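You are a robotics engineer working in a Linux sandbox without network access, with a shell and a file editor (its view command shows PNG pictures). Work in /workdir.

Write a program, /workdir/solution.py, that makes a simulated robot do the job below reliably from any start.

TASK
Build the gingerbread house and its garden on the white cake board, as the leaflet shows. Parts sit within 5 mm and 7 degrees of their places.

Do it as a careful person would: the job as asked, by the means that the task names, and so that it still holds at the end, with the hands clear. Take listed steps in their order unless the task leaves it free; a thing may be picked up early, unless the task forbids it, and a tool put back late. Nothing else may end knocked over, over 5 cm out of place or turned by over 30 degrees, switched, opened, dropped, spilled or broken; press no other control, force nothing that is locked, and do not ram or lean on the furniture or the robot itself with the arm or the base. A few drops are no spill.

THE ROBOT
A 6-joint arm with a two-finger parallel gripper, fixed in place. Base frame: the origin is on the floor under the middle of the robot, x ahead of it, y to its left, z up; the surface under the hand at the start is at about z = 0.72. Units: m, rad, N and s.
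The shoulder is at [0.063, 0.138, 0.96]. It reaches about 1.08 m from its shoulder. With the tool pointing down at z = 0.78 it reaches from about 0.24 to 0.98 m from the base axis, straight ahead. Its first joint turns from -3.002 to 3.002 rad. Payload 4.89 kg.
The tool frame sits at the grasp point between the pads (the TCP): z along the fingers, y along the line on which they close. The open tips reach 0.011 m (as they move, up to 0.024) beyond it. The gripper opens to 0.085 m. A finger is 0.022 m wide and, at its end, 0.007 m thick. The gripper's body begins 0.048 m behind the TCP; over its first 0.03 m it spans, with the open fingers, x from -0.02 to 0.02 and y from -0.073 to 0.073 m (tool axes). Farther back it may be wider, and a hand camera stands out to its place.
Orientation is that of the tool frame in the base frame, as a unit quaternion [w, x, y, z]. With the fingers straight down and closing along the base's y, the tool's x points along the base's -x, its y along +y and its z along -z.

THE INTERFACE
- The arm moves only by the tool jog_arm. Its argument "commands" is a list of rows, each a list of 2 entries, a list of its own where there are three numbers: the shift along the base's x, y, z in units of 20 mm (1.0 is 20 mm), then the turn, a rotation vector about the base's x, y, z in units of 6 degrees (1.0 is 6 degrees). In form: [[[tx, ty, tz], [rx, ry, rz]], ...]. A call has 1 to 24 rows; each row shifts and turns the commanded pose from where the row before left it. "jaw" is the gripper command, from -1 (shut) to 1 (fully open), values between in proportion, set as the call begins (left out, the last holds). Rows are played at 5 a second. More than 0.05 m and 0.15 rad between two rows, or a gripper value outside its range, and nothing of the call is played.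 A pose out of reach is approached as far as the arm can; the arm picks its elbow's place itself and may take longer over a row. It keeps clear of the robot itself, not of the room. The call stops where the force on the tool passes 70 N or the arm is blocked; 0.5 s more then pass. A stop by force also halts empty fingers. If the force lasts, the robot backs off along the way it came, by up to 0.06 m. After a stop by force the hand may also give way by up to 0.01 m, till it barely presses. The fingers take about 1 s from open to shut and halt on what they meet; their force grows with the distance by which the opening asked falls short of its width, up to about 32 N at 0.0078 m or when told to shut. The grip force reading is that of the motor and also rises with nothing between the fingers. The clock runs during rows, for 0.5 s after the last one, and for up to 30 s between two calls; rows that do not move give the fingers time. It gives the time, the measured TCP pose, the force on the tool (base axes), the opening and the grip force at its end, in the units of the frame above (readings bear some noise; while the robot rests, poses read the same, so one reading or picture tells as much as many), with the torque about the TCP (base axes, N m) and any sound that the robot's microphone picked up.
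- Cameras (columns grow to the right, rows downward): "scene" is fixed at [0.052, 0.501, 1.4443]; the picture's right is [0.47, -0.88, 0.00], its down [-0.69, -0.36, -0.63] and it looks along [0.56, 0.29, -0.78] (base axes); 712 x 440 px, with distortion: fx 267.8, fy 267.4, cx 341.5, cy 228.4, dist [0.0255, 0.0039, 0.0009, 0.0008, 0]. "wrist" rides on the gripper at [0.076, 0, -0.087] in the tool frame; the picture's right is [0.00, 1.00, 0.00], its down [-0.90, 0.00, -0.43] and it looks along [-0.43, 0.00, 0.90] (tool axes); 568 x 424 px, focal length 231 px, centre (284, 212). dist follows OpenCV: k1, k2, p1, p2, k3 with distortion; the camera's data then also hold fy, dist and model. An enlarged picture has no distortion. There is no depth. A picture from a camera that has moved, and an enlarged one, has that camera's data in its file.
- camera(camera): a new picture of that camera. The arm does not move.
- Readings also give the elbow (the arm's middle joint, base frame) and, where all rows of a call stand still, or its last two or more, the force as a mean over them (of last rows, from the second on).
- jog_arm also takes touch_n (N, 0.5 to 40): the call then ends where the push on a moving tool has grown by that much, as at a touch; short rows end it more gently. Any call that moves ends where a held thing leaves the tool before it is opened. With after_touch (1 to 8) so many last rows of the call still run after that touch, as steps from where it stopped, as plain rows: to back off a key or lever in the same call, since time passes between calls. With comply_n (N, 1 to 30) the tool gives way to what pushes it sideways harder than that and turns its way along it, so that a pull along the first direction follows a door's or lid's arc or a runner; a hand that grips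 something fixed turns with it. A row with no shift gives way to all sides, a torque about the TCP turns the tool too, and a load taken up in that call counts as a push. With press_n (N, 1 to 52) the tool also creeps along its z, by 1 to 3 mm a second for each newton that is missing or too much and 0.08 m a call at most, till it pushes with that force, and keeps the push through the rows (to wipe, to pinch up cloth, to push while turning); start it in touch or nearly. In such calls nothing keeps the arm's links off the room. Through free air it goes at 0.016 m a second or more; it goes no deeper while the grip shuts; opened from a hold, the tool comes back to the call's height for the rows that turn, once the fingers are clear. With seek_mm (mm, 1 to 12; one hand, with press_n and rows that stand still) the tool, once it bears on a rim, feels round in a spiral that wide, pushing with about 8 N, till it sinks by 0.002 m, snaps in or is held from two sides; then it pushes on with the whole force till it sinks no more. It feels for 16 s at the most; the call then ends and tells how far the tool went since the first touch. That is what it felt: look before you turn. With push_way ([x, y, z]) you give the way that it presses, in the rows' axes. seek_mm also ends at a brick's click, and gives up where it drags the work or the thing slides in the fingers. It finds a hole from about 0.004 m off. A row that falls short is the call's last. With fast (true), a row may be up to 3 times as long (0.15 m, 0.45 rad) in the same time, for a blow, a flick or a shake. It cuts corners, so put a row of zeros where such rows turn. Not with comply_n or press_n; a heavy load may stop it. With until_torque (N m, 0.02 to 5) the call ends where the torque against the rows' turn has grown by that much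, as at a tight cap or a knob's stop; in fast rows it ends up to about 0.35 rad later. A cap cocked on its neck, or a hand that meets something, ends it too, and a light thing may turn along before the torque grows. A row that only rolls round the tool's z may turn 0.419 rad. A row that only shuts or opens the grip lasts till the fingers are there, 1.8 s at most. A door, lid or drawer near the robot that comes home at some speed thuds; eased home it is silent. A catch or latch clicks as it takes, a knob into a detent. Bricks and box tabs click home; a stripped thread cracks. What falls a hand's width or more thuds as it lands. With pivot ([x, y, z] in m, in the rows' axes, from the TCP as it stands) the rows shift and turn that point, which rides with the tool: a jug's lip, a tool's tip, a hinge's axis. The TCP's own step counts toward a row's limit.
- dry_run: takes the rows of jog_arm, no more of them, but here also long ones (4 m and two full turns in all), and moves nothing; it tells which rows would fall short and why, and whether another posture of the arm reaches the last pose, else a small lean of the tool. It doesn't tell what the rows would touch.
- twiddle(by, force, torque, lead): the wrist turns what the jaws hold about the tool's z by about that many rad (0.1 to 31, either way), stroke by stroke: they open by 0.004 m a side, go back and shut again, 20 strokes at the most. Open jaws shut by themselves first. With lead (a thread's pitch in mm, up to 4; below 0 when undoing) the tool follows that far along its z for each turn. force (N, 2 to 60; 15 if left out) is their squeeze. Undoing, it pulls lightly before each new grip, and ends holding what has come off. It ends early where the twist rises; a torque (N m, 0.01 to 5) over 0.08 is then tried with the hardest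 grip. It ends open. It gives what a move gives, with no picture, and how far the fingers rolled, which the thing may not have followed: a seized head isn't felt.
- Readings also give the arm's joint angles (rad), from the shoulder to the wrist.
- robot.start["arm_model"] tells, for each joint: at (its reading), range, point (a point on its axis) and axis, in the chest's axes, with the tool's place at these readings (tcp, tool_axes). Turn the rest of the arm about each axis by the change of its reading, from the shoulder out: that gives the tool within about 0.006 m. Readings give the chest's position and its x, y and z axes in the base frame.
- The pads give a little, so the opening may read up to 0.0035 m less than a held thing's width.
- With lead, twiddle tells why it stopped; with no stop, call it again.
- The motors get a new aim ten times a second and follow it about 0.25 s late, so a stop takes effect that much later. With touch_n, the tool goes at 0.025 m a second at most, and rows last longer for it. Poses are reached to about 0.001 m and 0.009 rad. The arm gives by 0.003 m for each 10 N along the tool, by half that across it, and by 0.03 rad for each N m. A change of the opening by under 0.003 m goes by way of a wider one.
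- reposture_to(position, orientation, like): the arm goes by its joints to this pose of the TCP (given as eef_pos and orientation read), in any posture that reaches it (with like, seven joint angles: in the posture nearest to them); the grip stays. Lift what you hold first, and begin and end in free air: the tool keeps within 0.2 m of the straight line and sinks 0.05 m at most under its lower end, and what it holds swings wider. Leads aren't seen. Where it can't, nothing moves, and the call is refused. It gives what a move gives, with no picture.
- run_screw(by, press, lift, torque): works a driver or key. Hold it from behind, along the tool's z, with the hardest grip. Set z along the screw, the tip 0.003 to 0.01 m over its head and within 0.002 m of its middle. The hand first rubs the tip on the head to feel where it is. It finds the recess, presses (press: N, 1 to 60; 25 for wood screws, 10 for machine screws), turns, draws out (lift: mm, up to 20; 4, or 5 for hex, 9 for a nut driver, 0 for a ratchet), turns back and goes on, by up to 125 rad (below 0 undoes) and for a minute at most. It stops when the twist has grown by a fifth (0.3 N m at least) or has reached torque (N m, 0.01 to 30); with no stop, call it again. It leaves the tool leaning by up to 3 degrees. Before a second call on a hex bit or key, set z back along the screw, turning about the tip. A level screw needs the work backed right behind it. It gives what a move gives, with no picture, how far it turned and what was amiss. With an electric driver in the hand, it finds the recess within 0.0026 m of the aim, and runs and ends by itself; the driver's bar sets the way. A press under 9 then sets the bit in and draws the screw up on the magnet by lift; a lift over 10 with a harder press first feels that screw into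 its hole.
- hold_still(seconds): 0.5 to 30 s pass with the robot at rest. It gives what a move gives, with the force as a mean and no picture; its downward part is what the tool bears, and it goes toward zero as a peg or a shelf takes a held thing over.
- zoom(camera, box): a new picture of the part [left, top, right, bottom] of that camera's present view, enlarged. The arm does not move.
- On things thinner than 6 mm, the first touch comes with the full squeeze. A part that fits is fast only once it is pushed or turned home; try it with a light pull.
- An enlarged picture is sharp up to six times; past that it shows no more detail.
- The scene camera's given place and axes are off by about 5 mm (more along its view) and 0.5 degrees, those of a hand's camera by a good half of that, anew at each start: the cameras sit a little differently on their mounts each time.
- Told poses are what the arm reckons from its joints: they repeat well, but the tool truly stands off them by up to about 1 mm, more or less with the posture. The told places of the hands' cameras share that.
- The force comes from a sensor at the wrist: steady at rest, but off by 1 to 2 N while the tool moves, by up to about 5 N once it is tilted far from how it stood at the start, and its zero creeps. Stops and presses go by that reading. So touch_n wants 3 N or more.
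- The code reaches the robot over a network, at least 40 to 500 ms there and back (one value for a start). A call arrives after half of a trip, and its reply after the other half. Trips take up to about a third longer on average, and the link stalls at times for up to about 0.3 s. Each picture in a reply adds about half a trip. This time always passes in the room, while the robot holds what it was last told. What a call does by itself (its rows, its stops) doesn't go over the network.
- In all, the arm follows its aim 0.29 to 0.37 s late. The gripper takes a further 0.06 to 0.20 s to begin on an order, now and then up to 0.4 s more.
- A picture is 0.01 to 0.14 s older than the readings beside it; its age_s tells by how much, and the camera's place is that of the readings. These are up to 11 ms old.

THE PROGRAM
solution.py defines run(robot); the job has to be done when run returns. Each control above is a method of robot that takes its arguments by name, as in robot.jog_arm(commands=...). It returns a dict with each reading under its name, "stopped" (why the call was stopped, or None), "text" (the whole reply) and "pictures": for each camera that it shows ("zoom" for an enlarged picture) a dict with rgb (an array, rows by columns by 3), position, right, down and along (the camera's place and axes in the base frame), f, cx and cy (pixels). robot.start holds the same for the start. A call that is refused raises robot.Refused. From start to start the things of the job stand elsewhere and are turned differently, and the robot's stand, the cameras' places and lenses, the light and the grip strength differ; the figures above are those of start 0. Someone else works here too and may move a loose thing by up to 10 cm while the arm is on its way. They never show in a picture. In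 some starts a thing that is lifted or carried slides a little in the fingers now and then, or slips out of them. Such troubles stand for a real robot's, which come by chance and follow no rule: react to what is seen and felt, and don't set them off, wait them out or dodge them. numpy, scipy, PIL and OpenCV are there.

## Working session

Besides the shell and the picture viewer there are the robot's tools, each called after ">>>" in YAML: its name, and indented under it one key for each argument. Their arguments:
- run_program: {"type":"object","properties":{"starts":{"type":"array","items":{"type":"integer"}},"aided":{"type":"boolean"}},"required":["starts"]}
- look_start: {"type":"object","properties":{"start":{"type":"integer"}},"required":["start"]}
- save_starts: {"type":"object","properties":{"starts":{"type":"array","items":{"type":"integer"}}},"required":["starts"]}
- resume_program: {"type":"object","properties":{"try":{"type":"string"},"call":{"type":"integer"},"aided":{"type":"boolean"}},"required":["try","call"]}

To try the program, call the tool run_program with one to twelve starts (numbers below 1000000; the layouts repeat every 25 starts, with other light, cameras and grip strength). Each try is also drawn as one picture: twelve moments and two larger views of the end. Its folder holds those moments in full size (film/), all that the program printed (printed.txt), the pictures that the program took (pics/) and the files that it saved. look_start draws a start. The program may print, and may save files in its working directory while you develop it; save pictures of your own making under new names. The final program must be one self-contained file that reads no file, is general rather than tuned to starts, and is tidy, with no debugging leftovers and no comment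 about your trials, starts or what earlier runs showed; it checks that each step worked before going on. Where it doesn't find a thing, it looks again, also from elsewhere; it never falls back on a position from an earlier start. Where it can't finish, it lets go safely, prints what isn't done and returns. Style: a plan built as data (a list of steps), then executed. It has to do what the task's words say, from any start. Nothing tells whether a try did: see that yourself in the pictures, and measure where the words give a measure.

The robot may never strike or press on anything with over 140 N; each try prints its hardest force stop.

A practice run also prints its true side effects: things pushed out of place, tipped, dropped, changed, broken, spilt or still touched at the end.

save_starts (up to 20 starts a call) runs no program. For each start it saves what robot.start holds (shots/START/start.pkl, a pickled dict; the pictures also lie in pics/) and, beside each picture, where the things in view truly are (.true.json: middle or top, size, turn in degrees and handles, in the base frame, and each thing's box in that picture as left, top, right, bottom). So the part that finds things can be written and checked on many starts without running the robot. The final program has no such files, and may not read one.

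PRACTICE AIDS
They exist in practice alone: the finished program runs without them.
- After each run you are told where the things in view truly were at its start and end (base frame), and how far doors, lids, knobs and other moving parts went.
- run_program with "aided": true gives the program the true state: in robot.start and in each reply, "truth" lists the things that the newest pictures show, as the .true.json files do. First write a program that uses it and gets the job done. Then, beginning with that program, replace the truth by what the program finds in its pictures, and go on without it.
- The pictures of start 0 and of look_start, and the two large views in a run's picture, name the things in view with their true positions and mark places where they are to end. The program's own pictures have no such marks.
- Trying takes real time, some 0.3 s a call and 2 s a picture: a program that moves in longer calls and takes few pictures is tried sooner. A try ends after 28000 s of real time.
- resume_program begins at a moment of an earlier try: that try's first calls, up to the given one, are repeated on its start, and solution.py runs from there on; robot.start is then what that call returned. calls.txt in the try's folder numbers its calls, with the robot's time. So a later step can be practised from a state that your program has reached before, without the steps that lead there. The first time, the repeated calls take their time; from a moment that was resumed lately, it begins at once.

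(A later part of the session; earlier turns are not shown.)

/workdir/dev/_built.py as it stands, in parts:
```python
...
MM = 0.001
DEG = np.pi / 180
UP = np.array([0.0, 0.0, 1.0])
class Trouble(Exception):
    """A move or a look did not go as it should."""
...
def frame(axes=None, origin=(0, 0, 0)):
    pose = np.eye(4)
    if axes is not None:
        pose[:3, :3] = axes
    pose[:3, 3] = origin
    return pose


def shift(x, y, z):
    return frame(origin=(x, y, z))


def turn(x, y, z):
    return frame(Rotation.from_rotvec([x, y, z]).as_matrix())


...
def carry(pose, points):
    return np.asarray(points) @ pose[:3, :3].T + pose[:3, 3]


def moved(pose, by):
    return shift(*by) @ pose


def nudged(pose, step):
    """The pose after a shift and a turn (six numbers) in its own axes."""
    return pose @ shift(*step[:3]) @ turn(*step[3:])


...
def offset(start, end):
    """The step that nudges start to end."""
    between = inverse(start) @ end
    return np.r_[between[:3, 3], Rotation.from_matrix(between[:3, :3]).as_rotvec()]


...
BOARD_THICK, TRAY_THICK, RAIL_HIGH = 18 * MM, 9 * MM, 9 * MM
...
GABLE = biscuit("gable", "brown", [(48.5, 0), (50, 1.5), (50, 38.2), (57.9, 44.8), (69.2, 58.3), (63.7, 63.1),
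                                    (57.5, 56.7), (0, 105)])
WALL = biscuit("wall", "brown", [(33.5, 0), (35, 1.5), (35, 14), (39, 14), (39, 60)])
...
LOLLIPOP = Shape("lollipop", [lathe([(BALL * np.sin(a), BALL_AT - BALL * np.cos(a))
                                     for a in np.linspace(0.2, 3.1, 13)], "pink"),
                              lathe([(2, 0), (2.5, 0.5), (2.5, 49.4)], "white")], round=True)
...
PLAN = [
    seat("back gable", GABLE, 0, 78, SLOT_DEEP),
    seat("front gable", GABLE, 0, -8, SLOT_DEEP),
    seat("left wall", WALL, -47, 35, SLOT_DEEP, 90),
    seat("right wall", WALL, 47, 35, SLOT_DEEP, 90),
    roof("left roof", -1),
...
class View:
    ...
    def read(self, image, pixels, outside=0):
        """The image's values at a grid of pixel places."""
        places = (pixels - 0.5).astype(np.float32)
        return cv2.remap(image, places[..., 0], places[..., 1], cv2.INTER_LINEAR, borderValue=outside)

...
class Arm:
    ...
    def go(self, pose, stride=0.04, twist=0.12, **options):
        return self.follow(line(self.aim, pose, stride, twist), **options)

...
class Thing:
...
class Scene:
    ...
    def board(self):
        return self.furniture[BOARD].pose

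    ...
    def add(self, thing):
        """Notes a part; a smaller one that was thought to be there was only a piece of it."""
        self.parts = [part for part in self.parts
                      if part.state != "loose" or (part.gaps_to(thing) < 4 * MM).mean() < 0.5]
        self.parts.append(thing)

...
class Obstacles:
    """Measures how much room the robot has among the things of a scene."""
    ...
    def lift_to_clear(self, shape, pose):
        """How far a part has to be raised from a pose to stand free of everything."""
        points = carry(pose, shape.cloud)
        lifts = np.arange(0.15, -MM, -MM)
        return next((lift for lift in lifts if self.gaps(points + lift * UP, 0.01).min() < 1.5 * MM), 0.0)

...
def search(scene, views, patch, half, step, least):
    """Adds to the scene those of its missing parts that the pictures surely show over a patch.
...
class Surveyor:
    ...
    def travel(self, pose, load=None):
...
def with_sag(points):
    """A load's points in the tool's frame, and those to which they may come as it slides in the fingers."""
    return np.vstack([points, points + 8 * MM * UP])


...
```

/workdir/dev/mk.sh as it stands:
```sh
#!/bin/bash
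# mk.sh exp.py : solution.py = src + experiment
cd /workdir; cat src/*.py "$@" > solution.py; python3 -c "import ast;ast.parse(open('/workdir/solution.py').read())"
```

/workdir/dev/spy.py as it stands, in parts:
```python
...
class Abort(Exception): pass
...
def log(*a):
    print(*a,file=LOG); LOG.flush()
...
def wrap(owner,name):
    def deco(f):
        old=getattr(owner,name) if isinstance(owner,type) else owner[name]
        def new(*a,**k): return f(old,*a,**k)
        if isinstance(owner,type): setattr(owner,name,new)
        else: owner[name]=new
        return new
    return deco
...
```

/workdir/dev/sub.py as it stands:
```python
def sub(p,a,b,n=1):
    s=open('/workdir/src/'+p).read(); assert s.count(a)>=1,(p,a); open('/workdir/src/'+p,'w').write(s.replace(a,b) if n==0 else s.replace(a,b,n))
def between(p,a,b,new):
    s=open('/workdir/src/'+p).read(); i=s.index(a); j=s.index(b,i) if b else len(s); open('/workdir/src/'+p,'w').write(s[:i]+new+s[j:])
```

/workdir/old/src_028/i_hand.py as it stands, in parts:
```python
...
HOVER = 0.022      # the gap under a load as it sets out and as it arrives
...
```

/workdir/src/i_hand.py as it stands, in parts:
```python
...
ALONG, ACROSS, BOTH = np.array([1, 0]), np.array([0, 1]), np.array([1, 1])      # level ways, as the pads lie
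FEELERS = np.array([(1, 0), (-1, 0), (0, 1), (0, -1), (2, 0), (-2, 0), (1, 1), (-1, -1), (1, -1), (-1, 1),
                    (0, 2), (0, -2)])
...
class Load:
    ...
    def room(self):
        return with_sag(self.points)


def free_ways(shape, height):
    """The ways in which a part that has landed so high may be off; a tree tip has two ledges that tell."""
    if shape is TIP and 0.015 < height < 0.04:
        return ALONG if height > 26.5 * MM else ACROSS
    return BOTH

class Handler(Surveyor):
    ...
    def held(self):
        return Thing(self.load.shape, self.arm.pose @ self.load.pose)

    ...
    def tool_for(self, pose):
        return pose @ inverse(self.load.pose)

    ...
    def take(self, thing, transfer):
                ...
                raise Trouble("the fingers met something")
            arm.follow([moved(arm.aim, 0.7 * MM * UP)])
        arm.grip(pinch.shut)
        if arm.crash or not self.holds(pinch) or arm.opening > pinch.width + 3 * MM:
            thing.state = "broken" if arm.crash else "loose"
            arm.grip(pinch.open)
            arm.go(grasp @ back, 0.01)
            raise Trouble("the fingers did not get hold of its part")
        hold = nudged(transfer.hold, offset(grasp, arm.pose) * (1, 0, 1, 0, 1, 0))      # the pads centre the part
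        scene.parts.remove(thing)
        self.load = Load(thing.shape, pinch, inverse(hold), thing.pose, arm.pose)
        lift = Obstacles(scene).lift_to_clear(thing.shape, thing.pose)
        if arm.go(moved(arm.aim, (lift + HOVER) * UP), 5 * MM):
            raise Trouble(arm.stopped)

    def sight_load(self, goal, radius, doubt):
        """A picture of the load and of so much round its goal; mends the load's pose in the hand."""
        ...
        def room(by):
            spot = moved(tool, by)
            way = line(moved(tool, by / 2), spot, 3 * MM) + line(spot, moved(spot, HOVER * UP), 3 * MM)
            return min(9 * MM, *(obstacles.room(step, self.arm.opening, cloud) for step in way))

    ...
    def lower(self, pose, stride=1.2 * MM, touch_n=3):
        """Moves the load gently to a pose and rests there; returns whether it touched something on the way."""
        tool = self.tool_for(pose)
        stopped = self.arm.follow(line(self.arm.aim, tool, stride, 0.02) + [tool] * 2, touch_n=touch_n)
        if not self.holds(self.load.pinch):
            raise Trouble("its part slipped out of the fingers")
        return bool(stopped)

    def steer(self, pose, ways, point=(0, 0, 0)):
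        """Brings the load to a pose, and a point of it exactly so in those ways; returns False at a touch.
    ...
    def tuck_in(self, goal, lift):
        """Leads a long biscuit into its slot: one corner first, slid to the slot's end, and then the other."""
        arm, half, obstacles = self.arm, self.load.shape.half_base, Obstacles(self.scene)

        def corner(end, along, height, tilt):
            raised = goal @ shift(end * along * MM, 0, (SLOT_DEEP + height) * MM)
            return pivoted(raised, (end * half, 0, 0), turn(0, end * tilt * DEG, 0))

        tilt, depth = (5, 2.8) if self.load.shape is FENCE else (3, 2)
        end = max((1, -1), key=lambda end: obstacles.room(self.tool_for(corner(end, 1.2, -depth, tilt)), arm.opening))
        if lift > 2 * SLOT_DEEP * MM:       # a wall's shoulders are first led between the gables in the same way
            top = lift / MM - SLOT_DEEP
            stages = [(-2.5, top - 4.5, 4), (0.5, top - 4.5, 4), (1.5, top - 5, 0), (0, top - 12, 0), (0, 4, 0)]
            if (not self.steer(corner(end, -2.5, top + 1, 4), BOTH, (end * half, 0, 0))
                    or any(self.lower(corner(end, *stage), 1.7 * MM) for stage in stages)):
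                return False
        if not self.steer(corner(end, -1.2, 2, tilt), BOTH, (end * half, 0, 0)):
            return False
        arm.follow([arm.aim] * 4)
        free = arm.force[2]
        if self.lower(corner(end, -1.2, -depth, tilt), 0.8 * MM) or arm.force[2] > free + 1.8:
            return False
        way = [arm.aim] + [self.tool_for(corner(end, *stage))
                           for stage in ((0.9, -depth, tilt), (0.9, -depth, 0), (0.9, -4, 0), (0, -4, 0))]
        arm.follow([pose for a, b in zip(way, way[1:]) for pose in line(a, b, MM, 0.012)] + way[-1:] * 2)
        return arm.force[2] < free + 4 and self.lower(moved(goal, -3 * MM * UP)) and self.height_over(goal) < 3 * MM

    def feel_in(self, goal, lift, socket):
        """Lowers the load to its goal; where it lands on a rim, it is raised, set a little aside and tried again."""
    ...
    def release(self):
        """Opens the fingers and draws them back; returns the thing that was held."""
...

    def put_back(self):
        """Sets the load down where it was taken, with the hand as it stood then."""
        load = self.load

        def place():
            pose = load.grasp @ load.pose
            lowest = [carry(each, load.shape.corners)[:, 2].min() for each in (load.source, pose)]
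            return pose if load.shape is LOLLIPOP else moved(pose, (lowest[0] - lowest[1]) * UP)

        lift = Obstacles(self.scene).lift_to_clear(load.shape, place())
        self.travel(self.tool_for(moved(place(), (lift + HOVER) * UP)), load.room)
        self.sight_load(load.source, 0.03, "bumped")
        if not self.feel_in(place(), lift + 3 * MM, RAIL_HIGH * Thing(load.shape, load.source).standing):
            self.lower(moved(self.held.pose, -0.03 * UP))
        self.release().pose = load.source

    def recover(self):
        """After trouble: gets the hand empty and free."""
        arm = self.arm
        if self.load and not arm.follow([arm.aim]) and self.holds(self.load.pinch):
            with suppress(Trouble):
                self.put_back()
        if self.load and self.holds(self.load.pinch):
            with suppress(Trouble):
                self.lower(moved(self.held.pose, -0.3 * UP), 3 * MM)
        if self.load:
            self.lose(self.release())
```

View /workdir/pics/m.png

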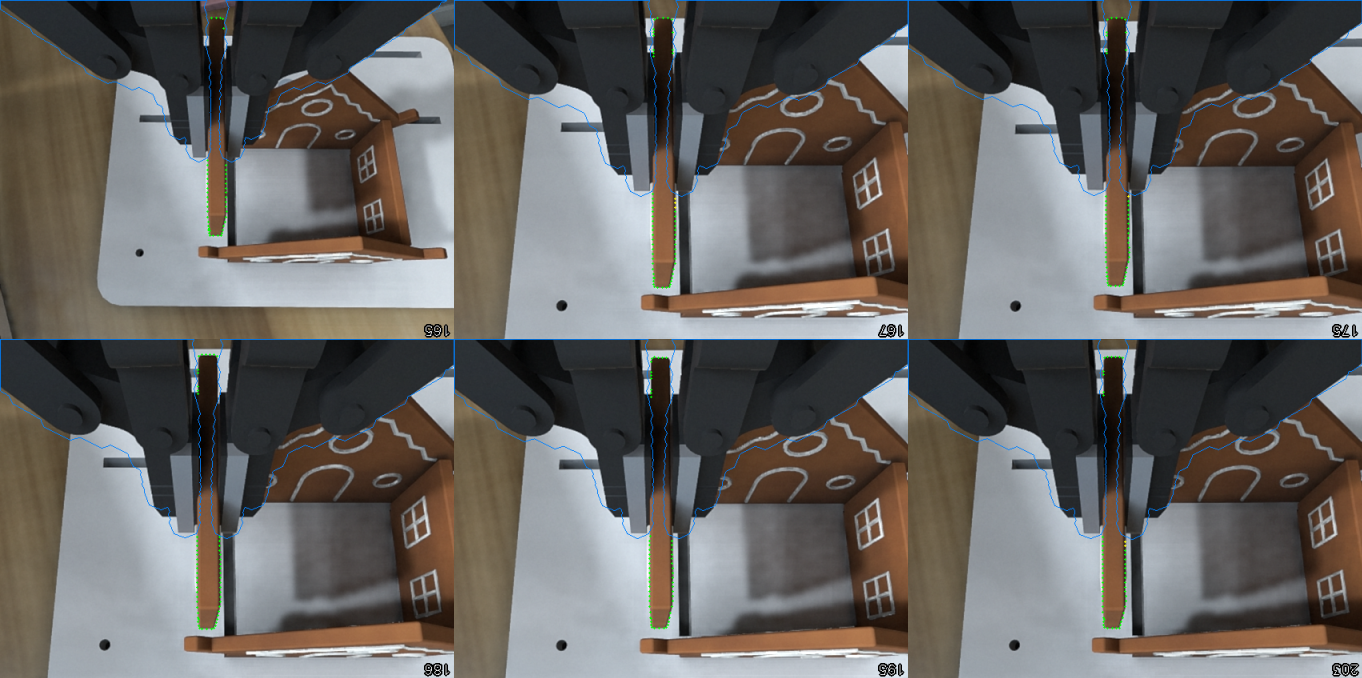

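```bash
cd /workdir/dev; grep -A75 "STEP left wall c84" ../runs/034_start699/log.txt | cut -c1-150 | grep -v "board c"
```

```text
STEP left wall c84 t190 real 368
   refit c86 wall merit 0.96 fill 1.00 n 88/88 moved [-0.71, -0.16, 0.07] [-0.1, 0.0, 0.0]
   plan cpu 1.9 from [224.0, 643.0, 759.0] up 1.00 lean 10>10 cost 0.27 hold [-2.7, 0.0, 61.2] [180.0, -10.0, 0.0] 
   refit c90 wall merit 0.97 fill 1.00 n 155/155 moved [-0.73, 0.14, 0.11] [-0.1, 0.1, -0.1]
      c93 t207 follow 1 {'jaw': 4.5} z 789.7 F [-0.2, 0.2, 0.5] open 5.9 sq 5.3 
   load c96 share 0.93 n 39 grip pt [0.25, -0.09, 0.06] turn(tool) [-0.0, 0.0, 0.2] foot(world) [-0.12, -0.26, -0.01]
   load c98 share 0.98 n 55 grip pt [-0.02, -0.04, 0.02] turn(tool) [-0.0, 0.0, 0.1] foot(world) [0.04, -0.02, -0.02]
   steer c100 n 2 miss [-0.12, -0.13, 0.32] yaw -0.18 F [-0.3, -0.4, -0.3] 
   lower c101 free at [-2.8, -0.2, 52.6] F [-0.5, 0.1, 1.4] sq 5.3
   lower c102 free at [0.5, -0.4, 52.0] F [-0.4, -0.1, 0.1] sq 5.0
   lower c103 free at [1.6, 0.1, 50.1] F [-0.7, -0.0, 1.4] sq 4.6
   lower c104 free at [0.1, -0.1, 43.1] F [-1.6, 0.7, 1.7] sq 5.1
   lower c105 TOUCH at [0.8, -0.3, 33.0] F [-0.7, -1.4, -0.6] sq 5.0
   TUCK False h 33.0 F [-0.7, -1.4, -0.6]
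   load c108 share 0.96 n 54 grip pt [2.43, 0.11, -0.6] turn(tool) [0.0, -12.0, 0.0] foot(world) [5.37, 4.92, 2.02]
   steer c111 n 3 miss [0.11, 0.13, 0.39] yaw -0.34 F [0.1, -1.0, -0.9] 
   lower c112 free at [-2.0, -0.1, 51.7] F [0.6, -0.9, -0.9] sq 5.2
   lower c113 free at [0.3, -0.7, 51.3] F [0.3, -1.0, -0.6] sq 4.3
   lower c114 free at [2.0, -0.3, 49.2] F [0.5, -1.0, -1.1] sq 4.9
   lower c115 free at [0.3, -0.2, 42.2] F [0.4, -1.3, -1.2] sq 5.1
   lower c116 free at [0.2, -0.5, 17.8] F [0.6, -1.3, -1.4] sq 4.6
   steer c121 n 5 miss [-0.41, 0.24, 0.37] yaw -0.20 F [-0.2, -1.4, -0.9] 
   lower c123 free at [-1.1, 0.2, 13.8] F [0.5, -1.5, -0.8] sq 4.8
   lower c125 TOUCH at [0.8, -0.3, 7.9] F [-1.3, -3.6, -1.7] sq 5.3
   TUCK False h 7.9 F [-1.3, -3.6, -1.7]
   load c128 share 1.00 n 55 grip pt [-0.33, -0.02, -0.08] turn(tool) [-0.0, -0.0, 0.0] foot(world) [0.27, 0.2, -0.05]
   steer c132 n 4 miss [-0.11, 0.11, -0.08] yaw -0.26 F [0.2, -0.9, -1.1] 
   lower c133 free at [-2.5, -0.2, 51.4] F [0.5, -1.2, -0.8] sq 4.8
   lower c134 free at [0.4, -0.3, 51.3] F [0.5, -0.9, -1.1] sq 4.6
   lower c135 free at [1.3, -0.7, 48.8] F [0.5, -1.4, -1.2] sq 4.8
   lower c136 free at [0.1, 0.1, 42.0] F [0.7, -1.3, -1.1] sq 5.1
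   lower c137 free at [0.4, 0.2, 18.0] F [0.5, -1.1, -1.3] sq 4.7
   steer c141 n 4 miss [-0.05, -0.09, -0.09] yaw -0.25 F [0.6, -0.8, -1.1] 
   lower c143 free at [-1.0, -0.6, 14.3] F [0.7, -0.6, -1.0] sq 5.4
   lower c145 TOUCH at [0.3, -0.3, 7.9] F [0.0, -1.5, -1.9] sq 4.8
   TUCK False h 7.9 F [0.0, -1.5, -1.9]
   load c148 share 1.00 n 53 grip pt [0.01, 0.01, 0.01] turn(tool) [-0.0, -0.0, 0.0] foot(world) [-0.01, -0.02, -0.0]
   steer c153 n 5 miss [-0.47, 0.18, -0.42] yaw -0.14 F [0.4, -1.0, -0.9] 
   lower c154 free at [-2.8, -0.1, 51.6] F [0.2, -1.1, -0.9] sq 4.6
   lower c155 free at [-0.2, -0.3, 51.7] F [0.3, -1.0, -1.0] sq 5.0
   lower c156 free at [1.5, 0.0, 48.9] F [0.6, -1.4, -1.2] sq 5.2
   lower c157 free at [0.0, -0.1, 41.9] F [0.8, -1.3, -1.4] sq 5.0
   lower c158 free at [0.5, 0.1, 17.8] F [0.2, -1.6, -1.0] sq 4.9
   steer c159 n 1 miss [0.16, -0.18, -0.09] yaw -0.17 F [-0.1, -2.1, -1.4] 
   lower c161 free at [-0.8, -0.2, 13.9] F [0.2, -0.9, -0.2] sq 4.5
   lower c163 TOUCH at [1.0, -0.2, 7.1] F [-0.4, -1.6, -2.1] sq 5.4
   TUCK False h 7.1 F [-0.4, -1.6, -2.1]
   load c166 share 0.98 n 55 grip pt [0.23, -0.15, 0.06] turn(tool) [-0.0, 0.0, 0.1] foot(world) [-0.06, -0.28, 0.03]
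   steer c168 n 2 miss [0.02, -0.05, 0.02] yaw -0.20 F [0.7, -0.7, -1.1] 
   lower c169 free at [-2.2, 0.1, 52.1] F [0.6, -0.8, -1.0] sq 5.0
   lower c170 free at [0.6, -0.5, 52.1] F [0.7, -1.0, -1.2] sq 5.2
   lower c171 free at [1.7, 0.0, 49.0] F [0.3, -1.3, -1.4] sq 4.9
   lower c172 free at [0.6, 0.2, 42.3] F [0.8, -1.1, -1.3] sq 4.8
   lower c173 free at [1.0, 0.1, 18.1] F [0.5, -1.1, -1.4] sq 5.3
   steer c178 n 5 miss [0.49, -0.46, -0.54] yaw -0.24 F [0.3, -1.2, -0.8] 
   lower c180 free at [-0.8, -0.6, 13.4] F [0.5, -1.0, -1.0] sq 5.3
   lower c182 TOUCH at [0.5, -0.1, 7.1] F [-0.2, -2.1, -1.7] sq 4.6
   TUCK False h 7.1 F [-0.2, -2.1, -1.7]
   TROUBLE Trouble its part would not go into its place
   PUTBACK c184
   load c186 share 0.98 n 60 grip pt [2.7, 0.1, 0.61] turn(tool) [0.0, -0.0, 0.0] foot(world) [1.94, -1.98, -0.12]
   steer c189 n 3 miss [-0.01, -0.0, -0.14] yaw -0.15 F [-0.6, -0.1, -0.2] 
   lower c190 free at [-0.0, 0.1, 8.4] F [-0.4, -0.0, -0.3] sq 4.7
   lower c191 TOUCH at [-0.1, -0.2, 1.4] F [-0.8, 0.3, 0.2] sq 4.9
   FEEL True h 1.4
STEP left wall c193 t408 real 730
   refit c196 wall merit 0.46 fill 1.00 n 44/87 moved [-1.71, 2.42, 0.18] [0.0, 0.0, -0.4]
   refit c198 wall merit 0.43 fill 1.00 n 34/70 moved [-0.4, 0.36, 0.02] [0.0, 0.0, -0.5]
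   refit c200 wall merit 0.48 fill 1.00 n 41/78 moved [-1.5, 1.18, -0.01] [-0.0, -0.0, -0.6]
   search_round c204 [223.0, 643.0, 759.0] 0.13 found [('wall', [213.0, 653.0, 760.0])] leads 0
```

```bash
cd /workdir/dev; grep -A82 "STEP right wall c155" ../runs/034_start696/log.txt | cut -c1-150 | grep -v "board c"; grep -A28 "STEP left wall c91" ../runs/034_start696/log.txt | cut -c1-150 | grep -v "board c"
```

```text
STEP right wall c155 t320 real 645
   refit c157 wall merit 0.92 fill 1.00 n 84/87 moved [-0.16, 0.26, 0.04] [-0.0, 0.1, -0.3]
   plan cpu 2.1 from [234.0, 685.0, 758.0] up 1.00 lean 10>10 cost 0.31 hold [2.7, -0.0, 61.2] [180.0, -10.0, 180.0] 
   refit c161 wall merit 0.96 fill 1.00 n 106/106 moved [-0.17, -0.77, -0.08] [-0.0, -0.0, -0.0]
      c164 t340 follow 1 {'jaw': 4.5} z 788.9 F [-0.3, 0.3, 0.5] open 6.0 sq 8.1 
   load c167 share 0.85 n 35 grip pt [-0.56, 0.05, 18.28] turn(tool) [0.0, -0.0, 0.1] foot(world) [-1.81, -2.09, -18.08]
   load c169 share 0.90 n 62 grip pt [0.96, 0.03, 0.62] turn(tool) [0.0, -5.7, -0.0] foot(world) [2.25, 2.71, -0.22]
   steer c174 n 5 miss [-0.49, 0.45, -0.3] yaw -0.28 F [0.4, 0.9, 0.5] 
   lower c175 free at [-2.7, 0.2, 51.2] F [0.1, 1.0, 0.6] sq 8.5
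   lower c176 free at [-0.4, 0.4, 51.1] F [0.5, 1.3, 0.6] sq 8.1
   lower c177 free at [0.6, -0.2, 48.4] F [0.1, 1.0, 1.0] sq 8.1
   lower c178 free at [-0.7, 0.2, 41.6] F [0.3, 1.3, 0.7] sq 7.7
   lower c179 TOUCH at [0.3, -0.1, 19.2] F [-1.3, -0.1, 3.0] sq 8.2
   TUCK False h 19.2 F [-1.3, -0.1, 3.0]
   load c182 share 0.83 n 59 grip pt [-0.03, 0.0, -0.0] turn(tool) [-0.0, -0.0, -0.1] foot(world) [-0.01, 0.05, -0.0]
   steer c187 n 5 miss [0.28, -0.39, 0.63] yaw -0.02 F [0.2, 1.3, 0.3] 
   lower c188 free at [-2.4, -0.4, 52.4] F [0.4, 1.1, 0.7] sq 8.6
   lower c189 free at [0.3, -0.3, 52.3] F [0.2, 1.2, 0.6] sq 8.3
   lower c190 free at [1.3, -0.0, 49.3] F [0.5, 1.2, 0.7] sq 8.3
   lower c191 free at [-0.3, -1.0, 42.6] F [0.2, 1.5, 1.0] sq 8.0
   lower c192 free at [0.5, -0.6, 18.1] F [-0.4, 0.5, 1.4] sq 8.0
   steer c194 n 2 miss [-0.03, 0.16, -0.04] yaw -0.04 F [0.4, 1.1, 1.1] 
   lower c196 free at [-1.1, 0.4, 13.8] F [0.2, 1.2, 1.0] sq 8.5
   lower c198 TOUCH at [1.3, 0.1, 10.6] F [-0.5, -0.3, 2.2] sq 8.2
   TUCK False h 10.6 F [-0.5, -0.3, 2.2]
   load c201 share 0.91 n 62 grip pt [0.17, 0.06, 0.03] turn(tool) [-0.0, 0.0, -0.2] foot(world) [-0.2, -0.07, 0.02]
   steer c203 n 2 miss [0.16, 0.24, 0.14] yaw -0.14 F [0.2, 1.2, 0.7] 
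   lower c204 free at [-2.3, 0.1, 51.8] F [0.5, 0.8, 1.0] sq 8.3
   lower c205 free at [0.3, 0.3, 51.5] F [0.6, 1.1, 0.8] sq 7.6
   lower c206 free at [1.2, 0.7, 48.7] F [-0.1, 1.1, 0.9] sq 8.4
   lower c207 free at [-0.4, 1.4, 41.8] F [0.4, 1.2, 0.9] sq 8.3
   lower c208 free at [0.4, 0.9, 17.7] F [-0.2, 0.0, 1.9] sq 8.4
   steer c211 n 3 miss [-0.17, 0.15, -0.02] yaw -0.15 F [-0.2, 1.5, 1.0] 
   lower c213 free at [-1.4, -0.2, 13.5] F [0.3, 1.1, 1.0] sq 8.6
   lower c215 TOUCH at [1.4, -0.7, 10.2] F [0.4, 0.8, 1.9] sq 8.2
   TUCK False h 10.2 F [0.4, 0.8, 1.9]
   load c218 share 0.87 n 60 grip pt [0.26, 0.02, 0.05] turn(tool) [-0.0, 0.0, -0.0] foot(world) [-0.2, -0.17, 0.03]
   steer c220 n 2 miss [0.03, 0.21, 0.19] yaw -0.12 F [0.2, 1.5, 0.6] 
   lower c221 free at [-2.0, 0.2, 52.2] F [0.4, 1.3, 1.2] sq 8.1
   lower c222 free at [0.7, -0.0, 52.0] F [0.6, 1.6, 0.6] sq 8.5
   lower c223 free at [1.6, 0.3, 49.4] F [-0.0, 1.4, 1.3] sq 8.4
   lower c224 free at [0.1, 0.8, 42.6] F [0.5, 1.5, 1.3] sq 8.4
   lower c225 TOUCH at [0.5, 0.1, 21.6] F [-0.7, -0.6, 0.4] sq 8.4
   TUCK False h 21.6 F [-0.7, -0.6, 0.4]
   load c228 share 0.85 n 61 grip pt [0.1, -0.03, -0.03] turn(tool) [-0.0, 0.0, 0.0] foot(world) [-0.04, -0.08, 0.05]
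   steer c231 n 3 miss [-0.03, 0.17, 0.5] yaw -0.17 F [-0.0, 1.1, 0.7] 
   lower c232 free at [-2.5, 0.1, 52.4] F [0.3, 1.3, 1.0] sq 8.4
   lower c233 free at [0.1, 0.3, 52.0] F [0.6, 1.2, 0.6] sq 8.4
   lower c234 free at [1.1, 0.3, 48.9] F [0.5, 1.2, 1.1] sq 7.7
   lower c235 free at [0.3, -0.1, 42.2] F [0.3, 1.4, 1.1] sq 8.4
   lower c236 free at [0.4, -0.5, 18.8] F [-0.7, -0.0, 2.0] sq 8.0
   steer c241 n 5 miss [0.57, -0.36, -0.39] yaw -0.02 F [-1.9, -1.1, 7.6] 
   lower c243 TOUCH at [0.0, -0.2, 16.8] F [-1.5, -1.4, 1.6] sq 7.9
   TUCK False h 16.8 F [-1.5, -1.4, 1.6]
   TROUBLE Trouble its part would not go into its place
   PUTBACK c245
   load c247 share 0.62 n 48 grip pt [-2.48, 0.18, -0.62] turn(tool) [0.0, -0.9, 0.1] foot(world) [2.54, -2.06, 0.25]
   steer c250 n 3 miss [-0.14, -0.06, -0.25] yaw 0.10 F [-0.1, 0.9, -0.2] 
   lower c251 free at [-0.1, 0.2, 8.1] F [-0.1, 0.8, -0.2] sq 8.6
   lower c252 TOUCH at [-0.0, 0.1, 7.2] F [0.0, 0.9, 0.3] sq 8.3
   steer c258 n 5 miss [0.08, 0.27, -0.2] yaw 0.10 F [-0.2, 0.9, -0.4] 
   lower c259 TOUCH at [0.8, 0.3, 7.0] F [-0.3, 0.8, -0.1] sq 7.9
   steer c262 n 2 miss [0.1, 0.26, 0.0] yaw 0.10 F [-0.7, 1.2, -0.2] 
   lower c263 TOUCH at [-0.7, 0.5, 7.2] F [-0.1, 1.0, 0.0] sq 8.1
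   steer c265 n 1 miss [0.1, 0.05, 0.4] yaw 0.10 F [-0.6, 0.6, -0.7] 
   lower c266 TOUCH at [0.2, 1.1, 7.1] F [-0.9, 0.5, 0.5] sq 8.4
   steer c269 n 2 miss [-0.18, 0.05, -0.1] yaw 0.10 F [-0.6, 1.1, -0.4] 
   lower c270 free at [-0.2, -0.9, 4.1] F [-0.7, 0.7, -0.2] sq 8.0
   lower c271 TOUCH at [0.0, -0.8, -1.6] F [-0.2, 0.5, 1.1] sq 8.6
   FEEL True h -1.6
STEP right wall c273 t540 real 967
   refit c276 wall merit 0.95 fill 1.00 n 89/90 moved [1.33, 0.48, 0.06] [-0.0, 0.1, 0.3]
   plan cpu 1.7 from [235.0, 684.0, 758.0] up 1.00 lean 10>10 cost 0.31 hold [2.7, -0.0, 61.2] [180.0, -10.0, 180.0] 
   refit c280 wall merit 0.95 fill 1.00 n 106/107 moved [-0.07, -1.01, 0.02] [0.0, -0.0, -0.2]
      c283 t561 follow 1 {'jaw': 4.5} z 789.3 F [-0.0, 0.6, 0.1] open 6.0 sq 8.6 
   load c286 share 1.00 n 50 grip pt [-0.45, 0.15, 0.04] turn(tool) [-0.0, 0.0, 0.0] foot(world) [0.16, 0.43, -0.12]
STEP left wall c91 t202 real 447
   refit c93 wall merit 0.91 fill 1.00 n 88/93 moved [0.67, 0.49, -0.47] [-0.0, 0.0, 0.0]
   plan cpu 1.6 from [323.0, 604.0, 759.0] up 1.00 lean 10>10 cost 0.29 hold [-2.7, 0.0, 61.2] [180.0, -10.0, 0.0] 
   refit c97 wall merit 0.90 fill 1.00 n 143/155 moved [-0.33, -0.54, -0.07] [0.2, -0.2, 0.1]
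      c100 t219 follow 1 {'jaw': 4.5} z 790.2 F [0.4, 0.5, 0.5] open 6.0 sq 8.2 
   load c103 share 0.67 n 33 grip pt [-0.26, 0.1, 0.01] turn(tool) [-0.0, 0.0, 0.1] foot(world) [0.1, 0.24, -0.06]
   load c105 share 0.78 n 47 grip pt [0.02, 0.02, 0.04] turn(tool) [0.0, 0.0, -0.1] foot(world) [-0.04, -0.01, -0.03]
   steer c110 n 5 miss [-0.02, -0.2, -0.33] yaw -0.05 F [0.1, 0.7, 0.3] 
   lower c111 TOUCH at [-2.6, -0.1, 53.0] F [0.0, 0.5, 0.9] sq 8.1
   TUCK False h 53.0 F [0.0, 0.5, 0.9]
   load c114 share 0.85 n 53 grip pt [0.02, 0.0, 0.05] turn(tool) [0.0, 0.0, -0.0] foot(world) [-0.02, -0.02, -0.04]
   steer c119 n 5 miss [0.33, 0.49, 0.04] yaw -0.10 F [0.0, 1.1, 0.4] 
   lower c120 free at [-2.3, 0.1, 51.8] F [0.2, 0.6, 0.4] sq 8.2
   lower c121 free at [0.3, 0.2, 51.4] F [0.1, 1.0, 0.4] sq 8.0
   lower c122 free at [1.9, -0.2, 49.3] F [-0.1, 0.9, 0.7] sq 8.4
   lower c123 free at [0.9, -0.4, 41.7] F [0.4, 1.0, 0.9] sq 8.2
   lower c124 free at [0.4, 0.2, 18.1] F [0.2, 1.0, 0.5] sq 7.9
   steer c126 n 2 miss [0.0, -0.19, -0.08] yaw -0.10 F [0.0, 1.1, 0.6] 
   lower c128 free at [-1.2, -0.3, 14.4] F [0.1, 0.7, 0.7] sq 7.9
   lower c130 TOUCH at [0.0, 0.2, 6.1] F [0.5, 1.6, 0.8] sq 7.8
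   TUCK False h 6.1 F [0.5, 1.6, 0.8]
   load c133 share 0.81 n 46 grip pt [0.13, -0.01, 3.93] turn(tool) [0.0, 0.3, -0.1] foot(world) [-0.7, -0.8, -3.85]
   steer c138 n 5 miss [0.05, 0.55, 0.72] yaw -0.01 F [-0.1, 0.8, 0.2] 
   lower c139 free at [-2.0, 0.4, 52.2] F [-0.0, 0.6, 0.8] sq 8.4
   lower c140 free at [0.5, 0.6, 52.2] F [0.4, 1.0, 0.2] sq 8.2
```

```bash
cd /workdir/dev; cat > t62.py <<'EOF'
import glob,re,sys,os
for r in sorted(sum([glob.glob(f'/workdir/runs/{p}_start*/log.txt') for p in sys.argv[1:]],[])):
    for blk in open(r).read().split('\nSTEP ')[1:]:
        head=blk.split('\n')[0]
        if not re.search('gable|wall|fence|foot|tip',head) or 'PARK' in blk: continue
        rot=sl=0; seq=[]
        for l in blk.split('\n'):
            m=re.search(r'load c\d+ .*grip pt \[(.*?)\] turn\(tool\) \[(.*?)\]',l)
            if m: rot+=float(m[2].split(',')[1]); sl+=float(m[1].split(',')[2])
            m=re.search(r'(TUCK|FEEL) (True|False) h (\S+)',l)
            if m: seq.append(('%s%s'%('OK' if m[2]=='True' else 'x',m[3]),round(rot),round(sl)))
            if 'PUTBACK' in l: seq.append(('PB',0,0))
        if any(abs(a)>=3 or abs(b)>10 for _,a,b in seq): print(r.split('/')[-2],' '.join(head.split()[:4]),' '.join(s if s=='PB' else f'{s}({a},{b})' for s,a,b in seq))
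EOF
python3 t62.py 026 027 028 029 030 031 032 033 034 | cut -c1-220
```

```text
026_start553 left wall c81 t156 x16.9(0,0) x23.0(1,0) x11.8(2,0) x23.4(2,0) x22.0(3,0) x51.5(3,0) PB x20.7(3,0)
027_start576 left tree foot c97 x17.0(0,15) x17.3(0,15) PB x13.4(0,15)
027_start578 left fence c422 t886 x12.2(-1,4) x11.4(-1,4) x9.8(-1,4) x9.8(3,3) x9.6(3,3) OK0.1(8,2)
028_start600 right wall c111 t226 x49.9(0,0) OK1.2(7,-1)
028_start608 left wall c93 t170 OK0.9(0,17)
028_start608 left fence c781 t1468 x11.8(0,0) x12.5(0,0) x7.5(0,0) x14.9(7,-1) x14.8(7,-1) x10.6(7,-1) PB OK0.6(7,-1)
028_start619 right fence c826 t1517 x11.2(0,0) x7.2(0,0) x8.8(4,-1) x16.4(4,-1) x16.4(4,-1) x7.1(4,-1) PB OK4.3(4,-1)
028_start622 right fence c601 t1116 x7.7(0,0) x7.8(0,0) x10.6(7,-1) x10.4(9,-1) x13.9(9,-1) x14.1(9,-1) PB OK-1.2(9,-1)
028_start622 right fence c680 t1261 x11.0(0,6) x10.5(0,6) x10.9(0,6) x9.1(0,6) x8.6(3,4) x9.7(11,2) PB OK-0.5(10,6)
028_start622 right fence c766 t1418 x8.4(0,0) x10.1(7,-1) x15.8(8,-1) OK-0.1(5,2)
031_start635 right wall c145 t315 x49.5(0,0) OK1.3(9,-1)
031_start647 right wall c114 t226 x53.7(0,0) OK3.0(4,0)
032_start651 front gable c108 t210 x22.1(12,12) x18.7(12,19) x14.0(14,19) x13.2(14,19) x12.5(14,19) x12.4(14,19) x12.2(14,19) x12.0(14,19) x11.6(14,19) PB OK1.4(14,19)
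032_start651 left fence c696 t1326 x16.1(0,15) x16.0(0,15) x15.7(0,15) x15.6(0,15) OK0.6(0,15)
032_start652 left wall c141 t302 OK2.6(0,18)
032_start652 right fence c676 t1451 x17.3(0,13) x17.3(0,13) x17.5(0,13) x16.3(-1,14) x16.0(-1,14) x16.0(-1,14) x5.6(-1,14) x9.7(-1,14) x15.9(-1,14) PB OK-0.1(-1,14)
032_start663 back gable c32 t51 OK2.0(8,18)
032_start668 right wall c109 t214 x51.8(0,0) x11.8(4,0) x12.5(4,0) OK1.5(4,0)
032_start668 left tree tip c409 x8.6(-4,1) OK5.0(-4,2)
032_start670 right wall c113 t237 x52.4(0,0) x52.3(0,0) x51.3(0,0) x49.5(0,0) x48.5(0,0) x56.6(0,2) x45.3(0,2) x36.6(-2,3) x28.0(-4,11) PB x-5.0(-7,11)
032_start670 right tree foot c408 x14.2(0,0) x12.9(0,0) PB x-5.2(8,15)
032_start671 right wall c111 t276 x51.9(0,0) OK1.0(5,-1)
032_start674 left wall c92 t186 x46.3(0,0) OK1.2(12,-1)
033_start651 left tree foot c129 PB x15.5(0,19)
033_start654 left tree foot c79 PB OK3.9(-4,19)
034_start683 left tree tip c403 OK3.6(-4,1)
034_start693 left tree tip c502 OK4.1(-4,1)
034_start696 right wall c155 t320 x19.2(-6,19) x10.6(-6,19) x10.2(-6,19) x21.6(-6,19) x16.8(-6,19) PB OK-1.6(-7,18)
034_start696 right tree tip c549 OK3.0(-3,0)
034_start699 left wall c84 t190 x33.0(0,0) x7.9(-12,-1) x7.9(-12,-1) x7.1(-12,-1) x7.1(-12,-1) PB OK1.4(-12,0)
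```

```bash
cd /workdir/dev; cat > /tmp/e.py <<'EOF'
from sub import *
sub('i_hand.py','''            stages = [(-2.5, top - 4.5, 4), (0.5, top - 4.5, 4), (1.5, top - 5, 0), (0, top - 12, 0), (0, 4, 0)]
            if (not self.steer(corner(end, -2.5, top + 1, 4), BOTH, (end * half, 0, 0))
''','''            stages = [(-4, top - 3, 7), (-0.2, top - 3, 7), (1.5, top - 5, 0), (0, top - 12, 0), (0, 4, 0)]
            if (not self.steer(corner(end, -4, top + 3, 7), BOTH, (end * half, 0, 0))
''')
between('i_hand.py','''    def put_back(self):''','''    def recover(self):''','''    def place_of_return(self):
        """Where the load comes to with the hand as it stood at the grasp; a biscuit that has turned is set straight."""
        load = self.load
        pose = load.grasp @ load.pose
        straight = nudged(pose, offset(pose, load.source) * IN_PLANE)
        if load.stood and Obstacles(self.scene).room(self.tool_for(straight), load.pinch.open) > 0.5 * MM:
            return straight
        lowest = [carry(each, load.shape.corners)[:, 2].min() for each in (load.source, pose)]
        return pose if load.shape is LOLLIPOP else moved(pose, (lowest[0] - lowest[1]) * UP)

    def put_back(self):
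        """Sets the load down where it was taken."""
        load, place = self.load, self.place_of_return()
        lift = Obstacles(self.scene).lift_to_clear(load.shape, place)
        self.travel(self.tool_for(moved(place, (lift + HOVER) * UP)), load.room)
        self.sight_load(load.source, 0.03, "bumped")
        if not self.feel_in(self.place_of_return(), lift + 3 * MM, RAIL_HIGH * load.stood):
            self.lower(moved(self.held.pose, -0.03 * UP))
        self.release().pose = load.source

''')
sub('i_hand.py','''        return with_sag(self.points)

''','''        return with_sag(self.points)

    @property
    def stood(self):
        """Whether it is a biscuit that was taken as it stood on its edge."""
        return Thing(self.shape, self.source).standing

''')
sub('i_hand.py','''offset(grasp, arm.pose) * (1, 0, 1, 0, 1, 0))      # the pads''','''offset(grasp, arm.pose) * IN_PLANE)      # the pads''')
sub('i_hand.py','''FEELERS = np''','''IN_PLANE = np.array([1, 0, 1, 0, 1, 0])     # the shifts and the turn that keep to the plane of the pads
FEELERS = np''')
EOF
PYTHONPATH=. python3 /tmp/e.py; cat only.py; cat drop.py; awk 'length>120 {print FILENAME":"FNR": "$0}' ../src/*.py
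```

```text
PLAN[:] = [s for s in PLAN if s.shape in (FENCE, FOOT)]

PLAN[:] = [s for s in PLAN if s.name in ("left wall", "left tree foot", "left tree tip", "right fence", "right tree foot")]
DROPPED=set()
@wrap(Builder,'insert')
def _(old,self,step,planned):
    if step not in DROPPED:
        DROPPED.add(step); rng=np.random.default_rng(int(abs(self.scene.board[0,3])*1e5)+len(DROPPED))
        lift=Obstacles(self.scene).lift_to_clear(self.load.shape,planned)
        route=Obstacles(self.scene).route(self.arm.aim,self.tool_for(moved(planned,(lift+HOVER)*UP)),self.arm.opening,self.load.room)
        k=int(len(route)*rng.uniform(0.3,0.8)); self.arm.follow(route[:k]); log('   DROP at',r3(self.held.middle,1e3,0)); self.arm.grip(0.012); self.arm.follow([self.arm.aim]*3); self.arm.grip(0.00455)
        raise Trouble('dropped')
    return old(self,step,planned)
@wrap(Builder,'look_over')
def _(old,self):
    log('LOOKOVER'); old(self); raise Abort('one pass')
```

```bash
cd /workdir/dev; cat > twist.py <<'EOF'

PLAN[:] = [s for s in PLAN if s.shape in (GABLE, WALL) or s.name in ("left tree foot", "left fence")]
TWISTED=set()
@wrap(Builder,'insert')
def _(old,self,step,planned):
    if step not in TWISTED and step.name in ("back gable","left wall","left tree foot","left fence"):
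        TWISTED.add(step); rng=np.random.default_rng(int(abs(self.scene.board[0,3])*1e5)+len(TWISTED))
        spot=self.scene.board@shift(0,-0.069,0)
        spot=frame(planned[:3,:3],spot[:3,3]) if step.shape is not WALL else frame(planned[:3,:3],carry(self.scene.board,(0.07,-0.06,0)))
        ang=rng.choice([-1,1])*rng.uniform(6,12)*DEG
        self.travel(self.tool_for(moved(spot,0.04*UP)),self.load.room)
        self.sight_load(spot,0.05,"fresh")
        tilted=spot@turn(0,ang,0)
        self.arm.go(self.tool_for(moved(tilted,0.015*UP)),0.004); self.arm.go(self.tool_for(moved(tilted,0.5*MM*UP)),0.001); log('   TWIST',round(ang/DEG),'F',self.arm.force.round(1))
        self.arm.go(self.tool_for(moved(tilted,0.04*UP)),0.004)
        raise Trouble('twisted')
    return old(self,step,planned)
@wrap(Builder,'look_over')
def _(old,self):
    raise Abort('one pass')
EOF
cd /workdir; dev/mk.sh dev/spy.py dev/twist.py
```

```text
(no output)
```

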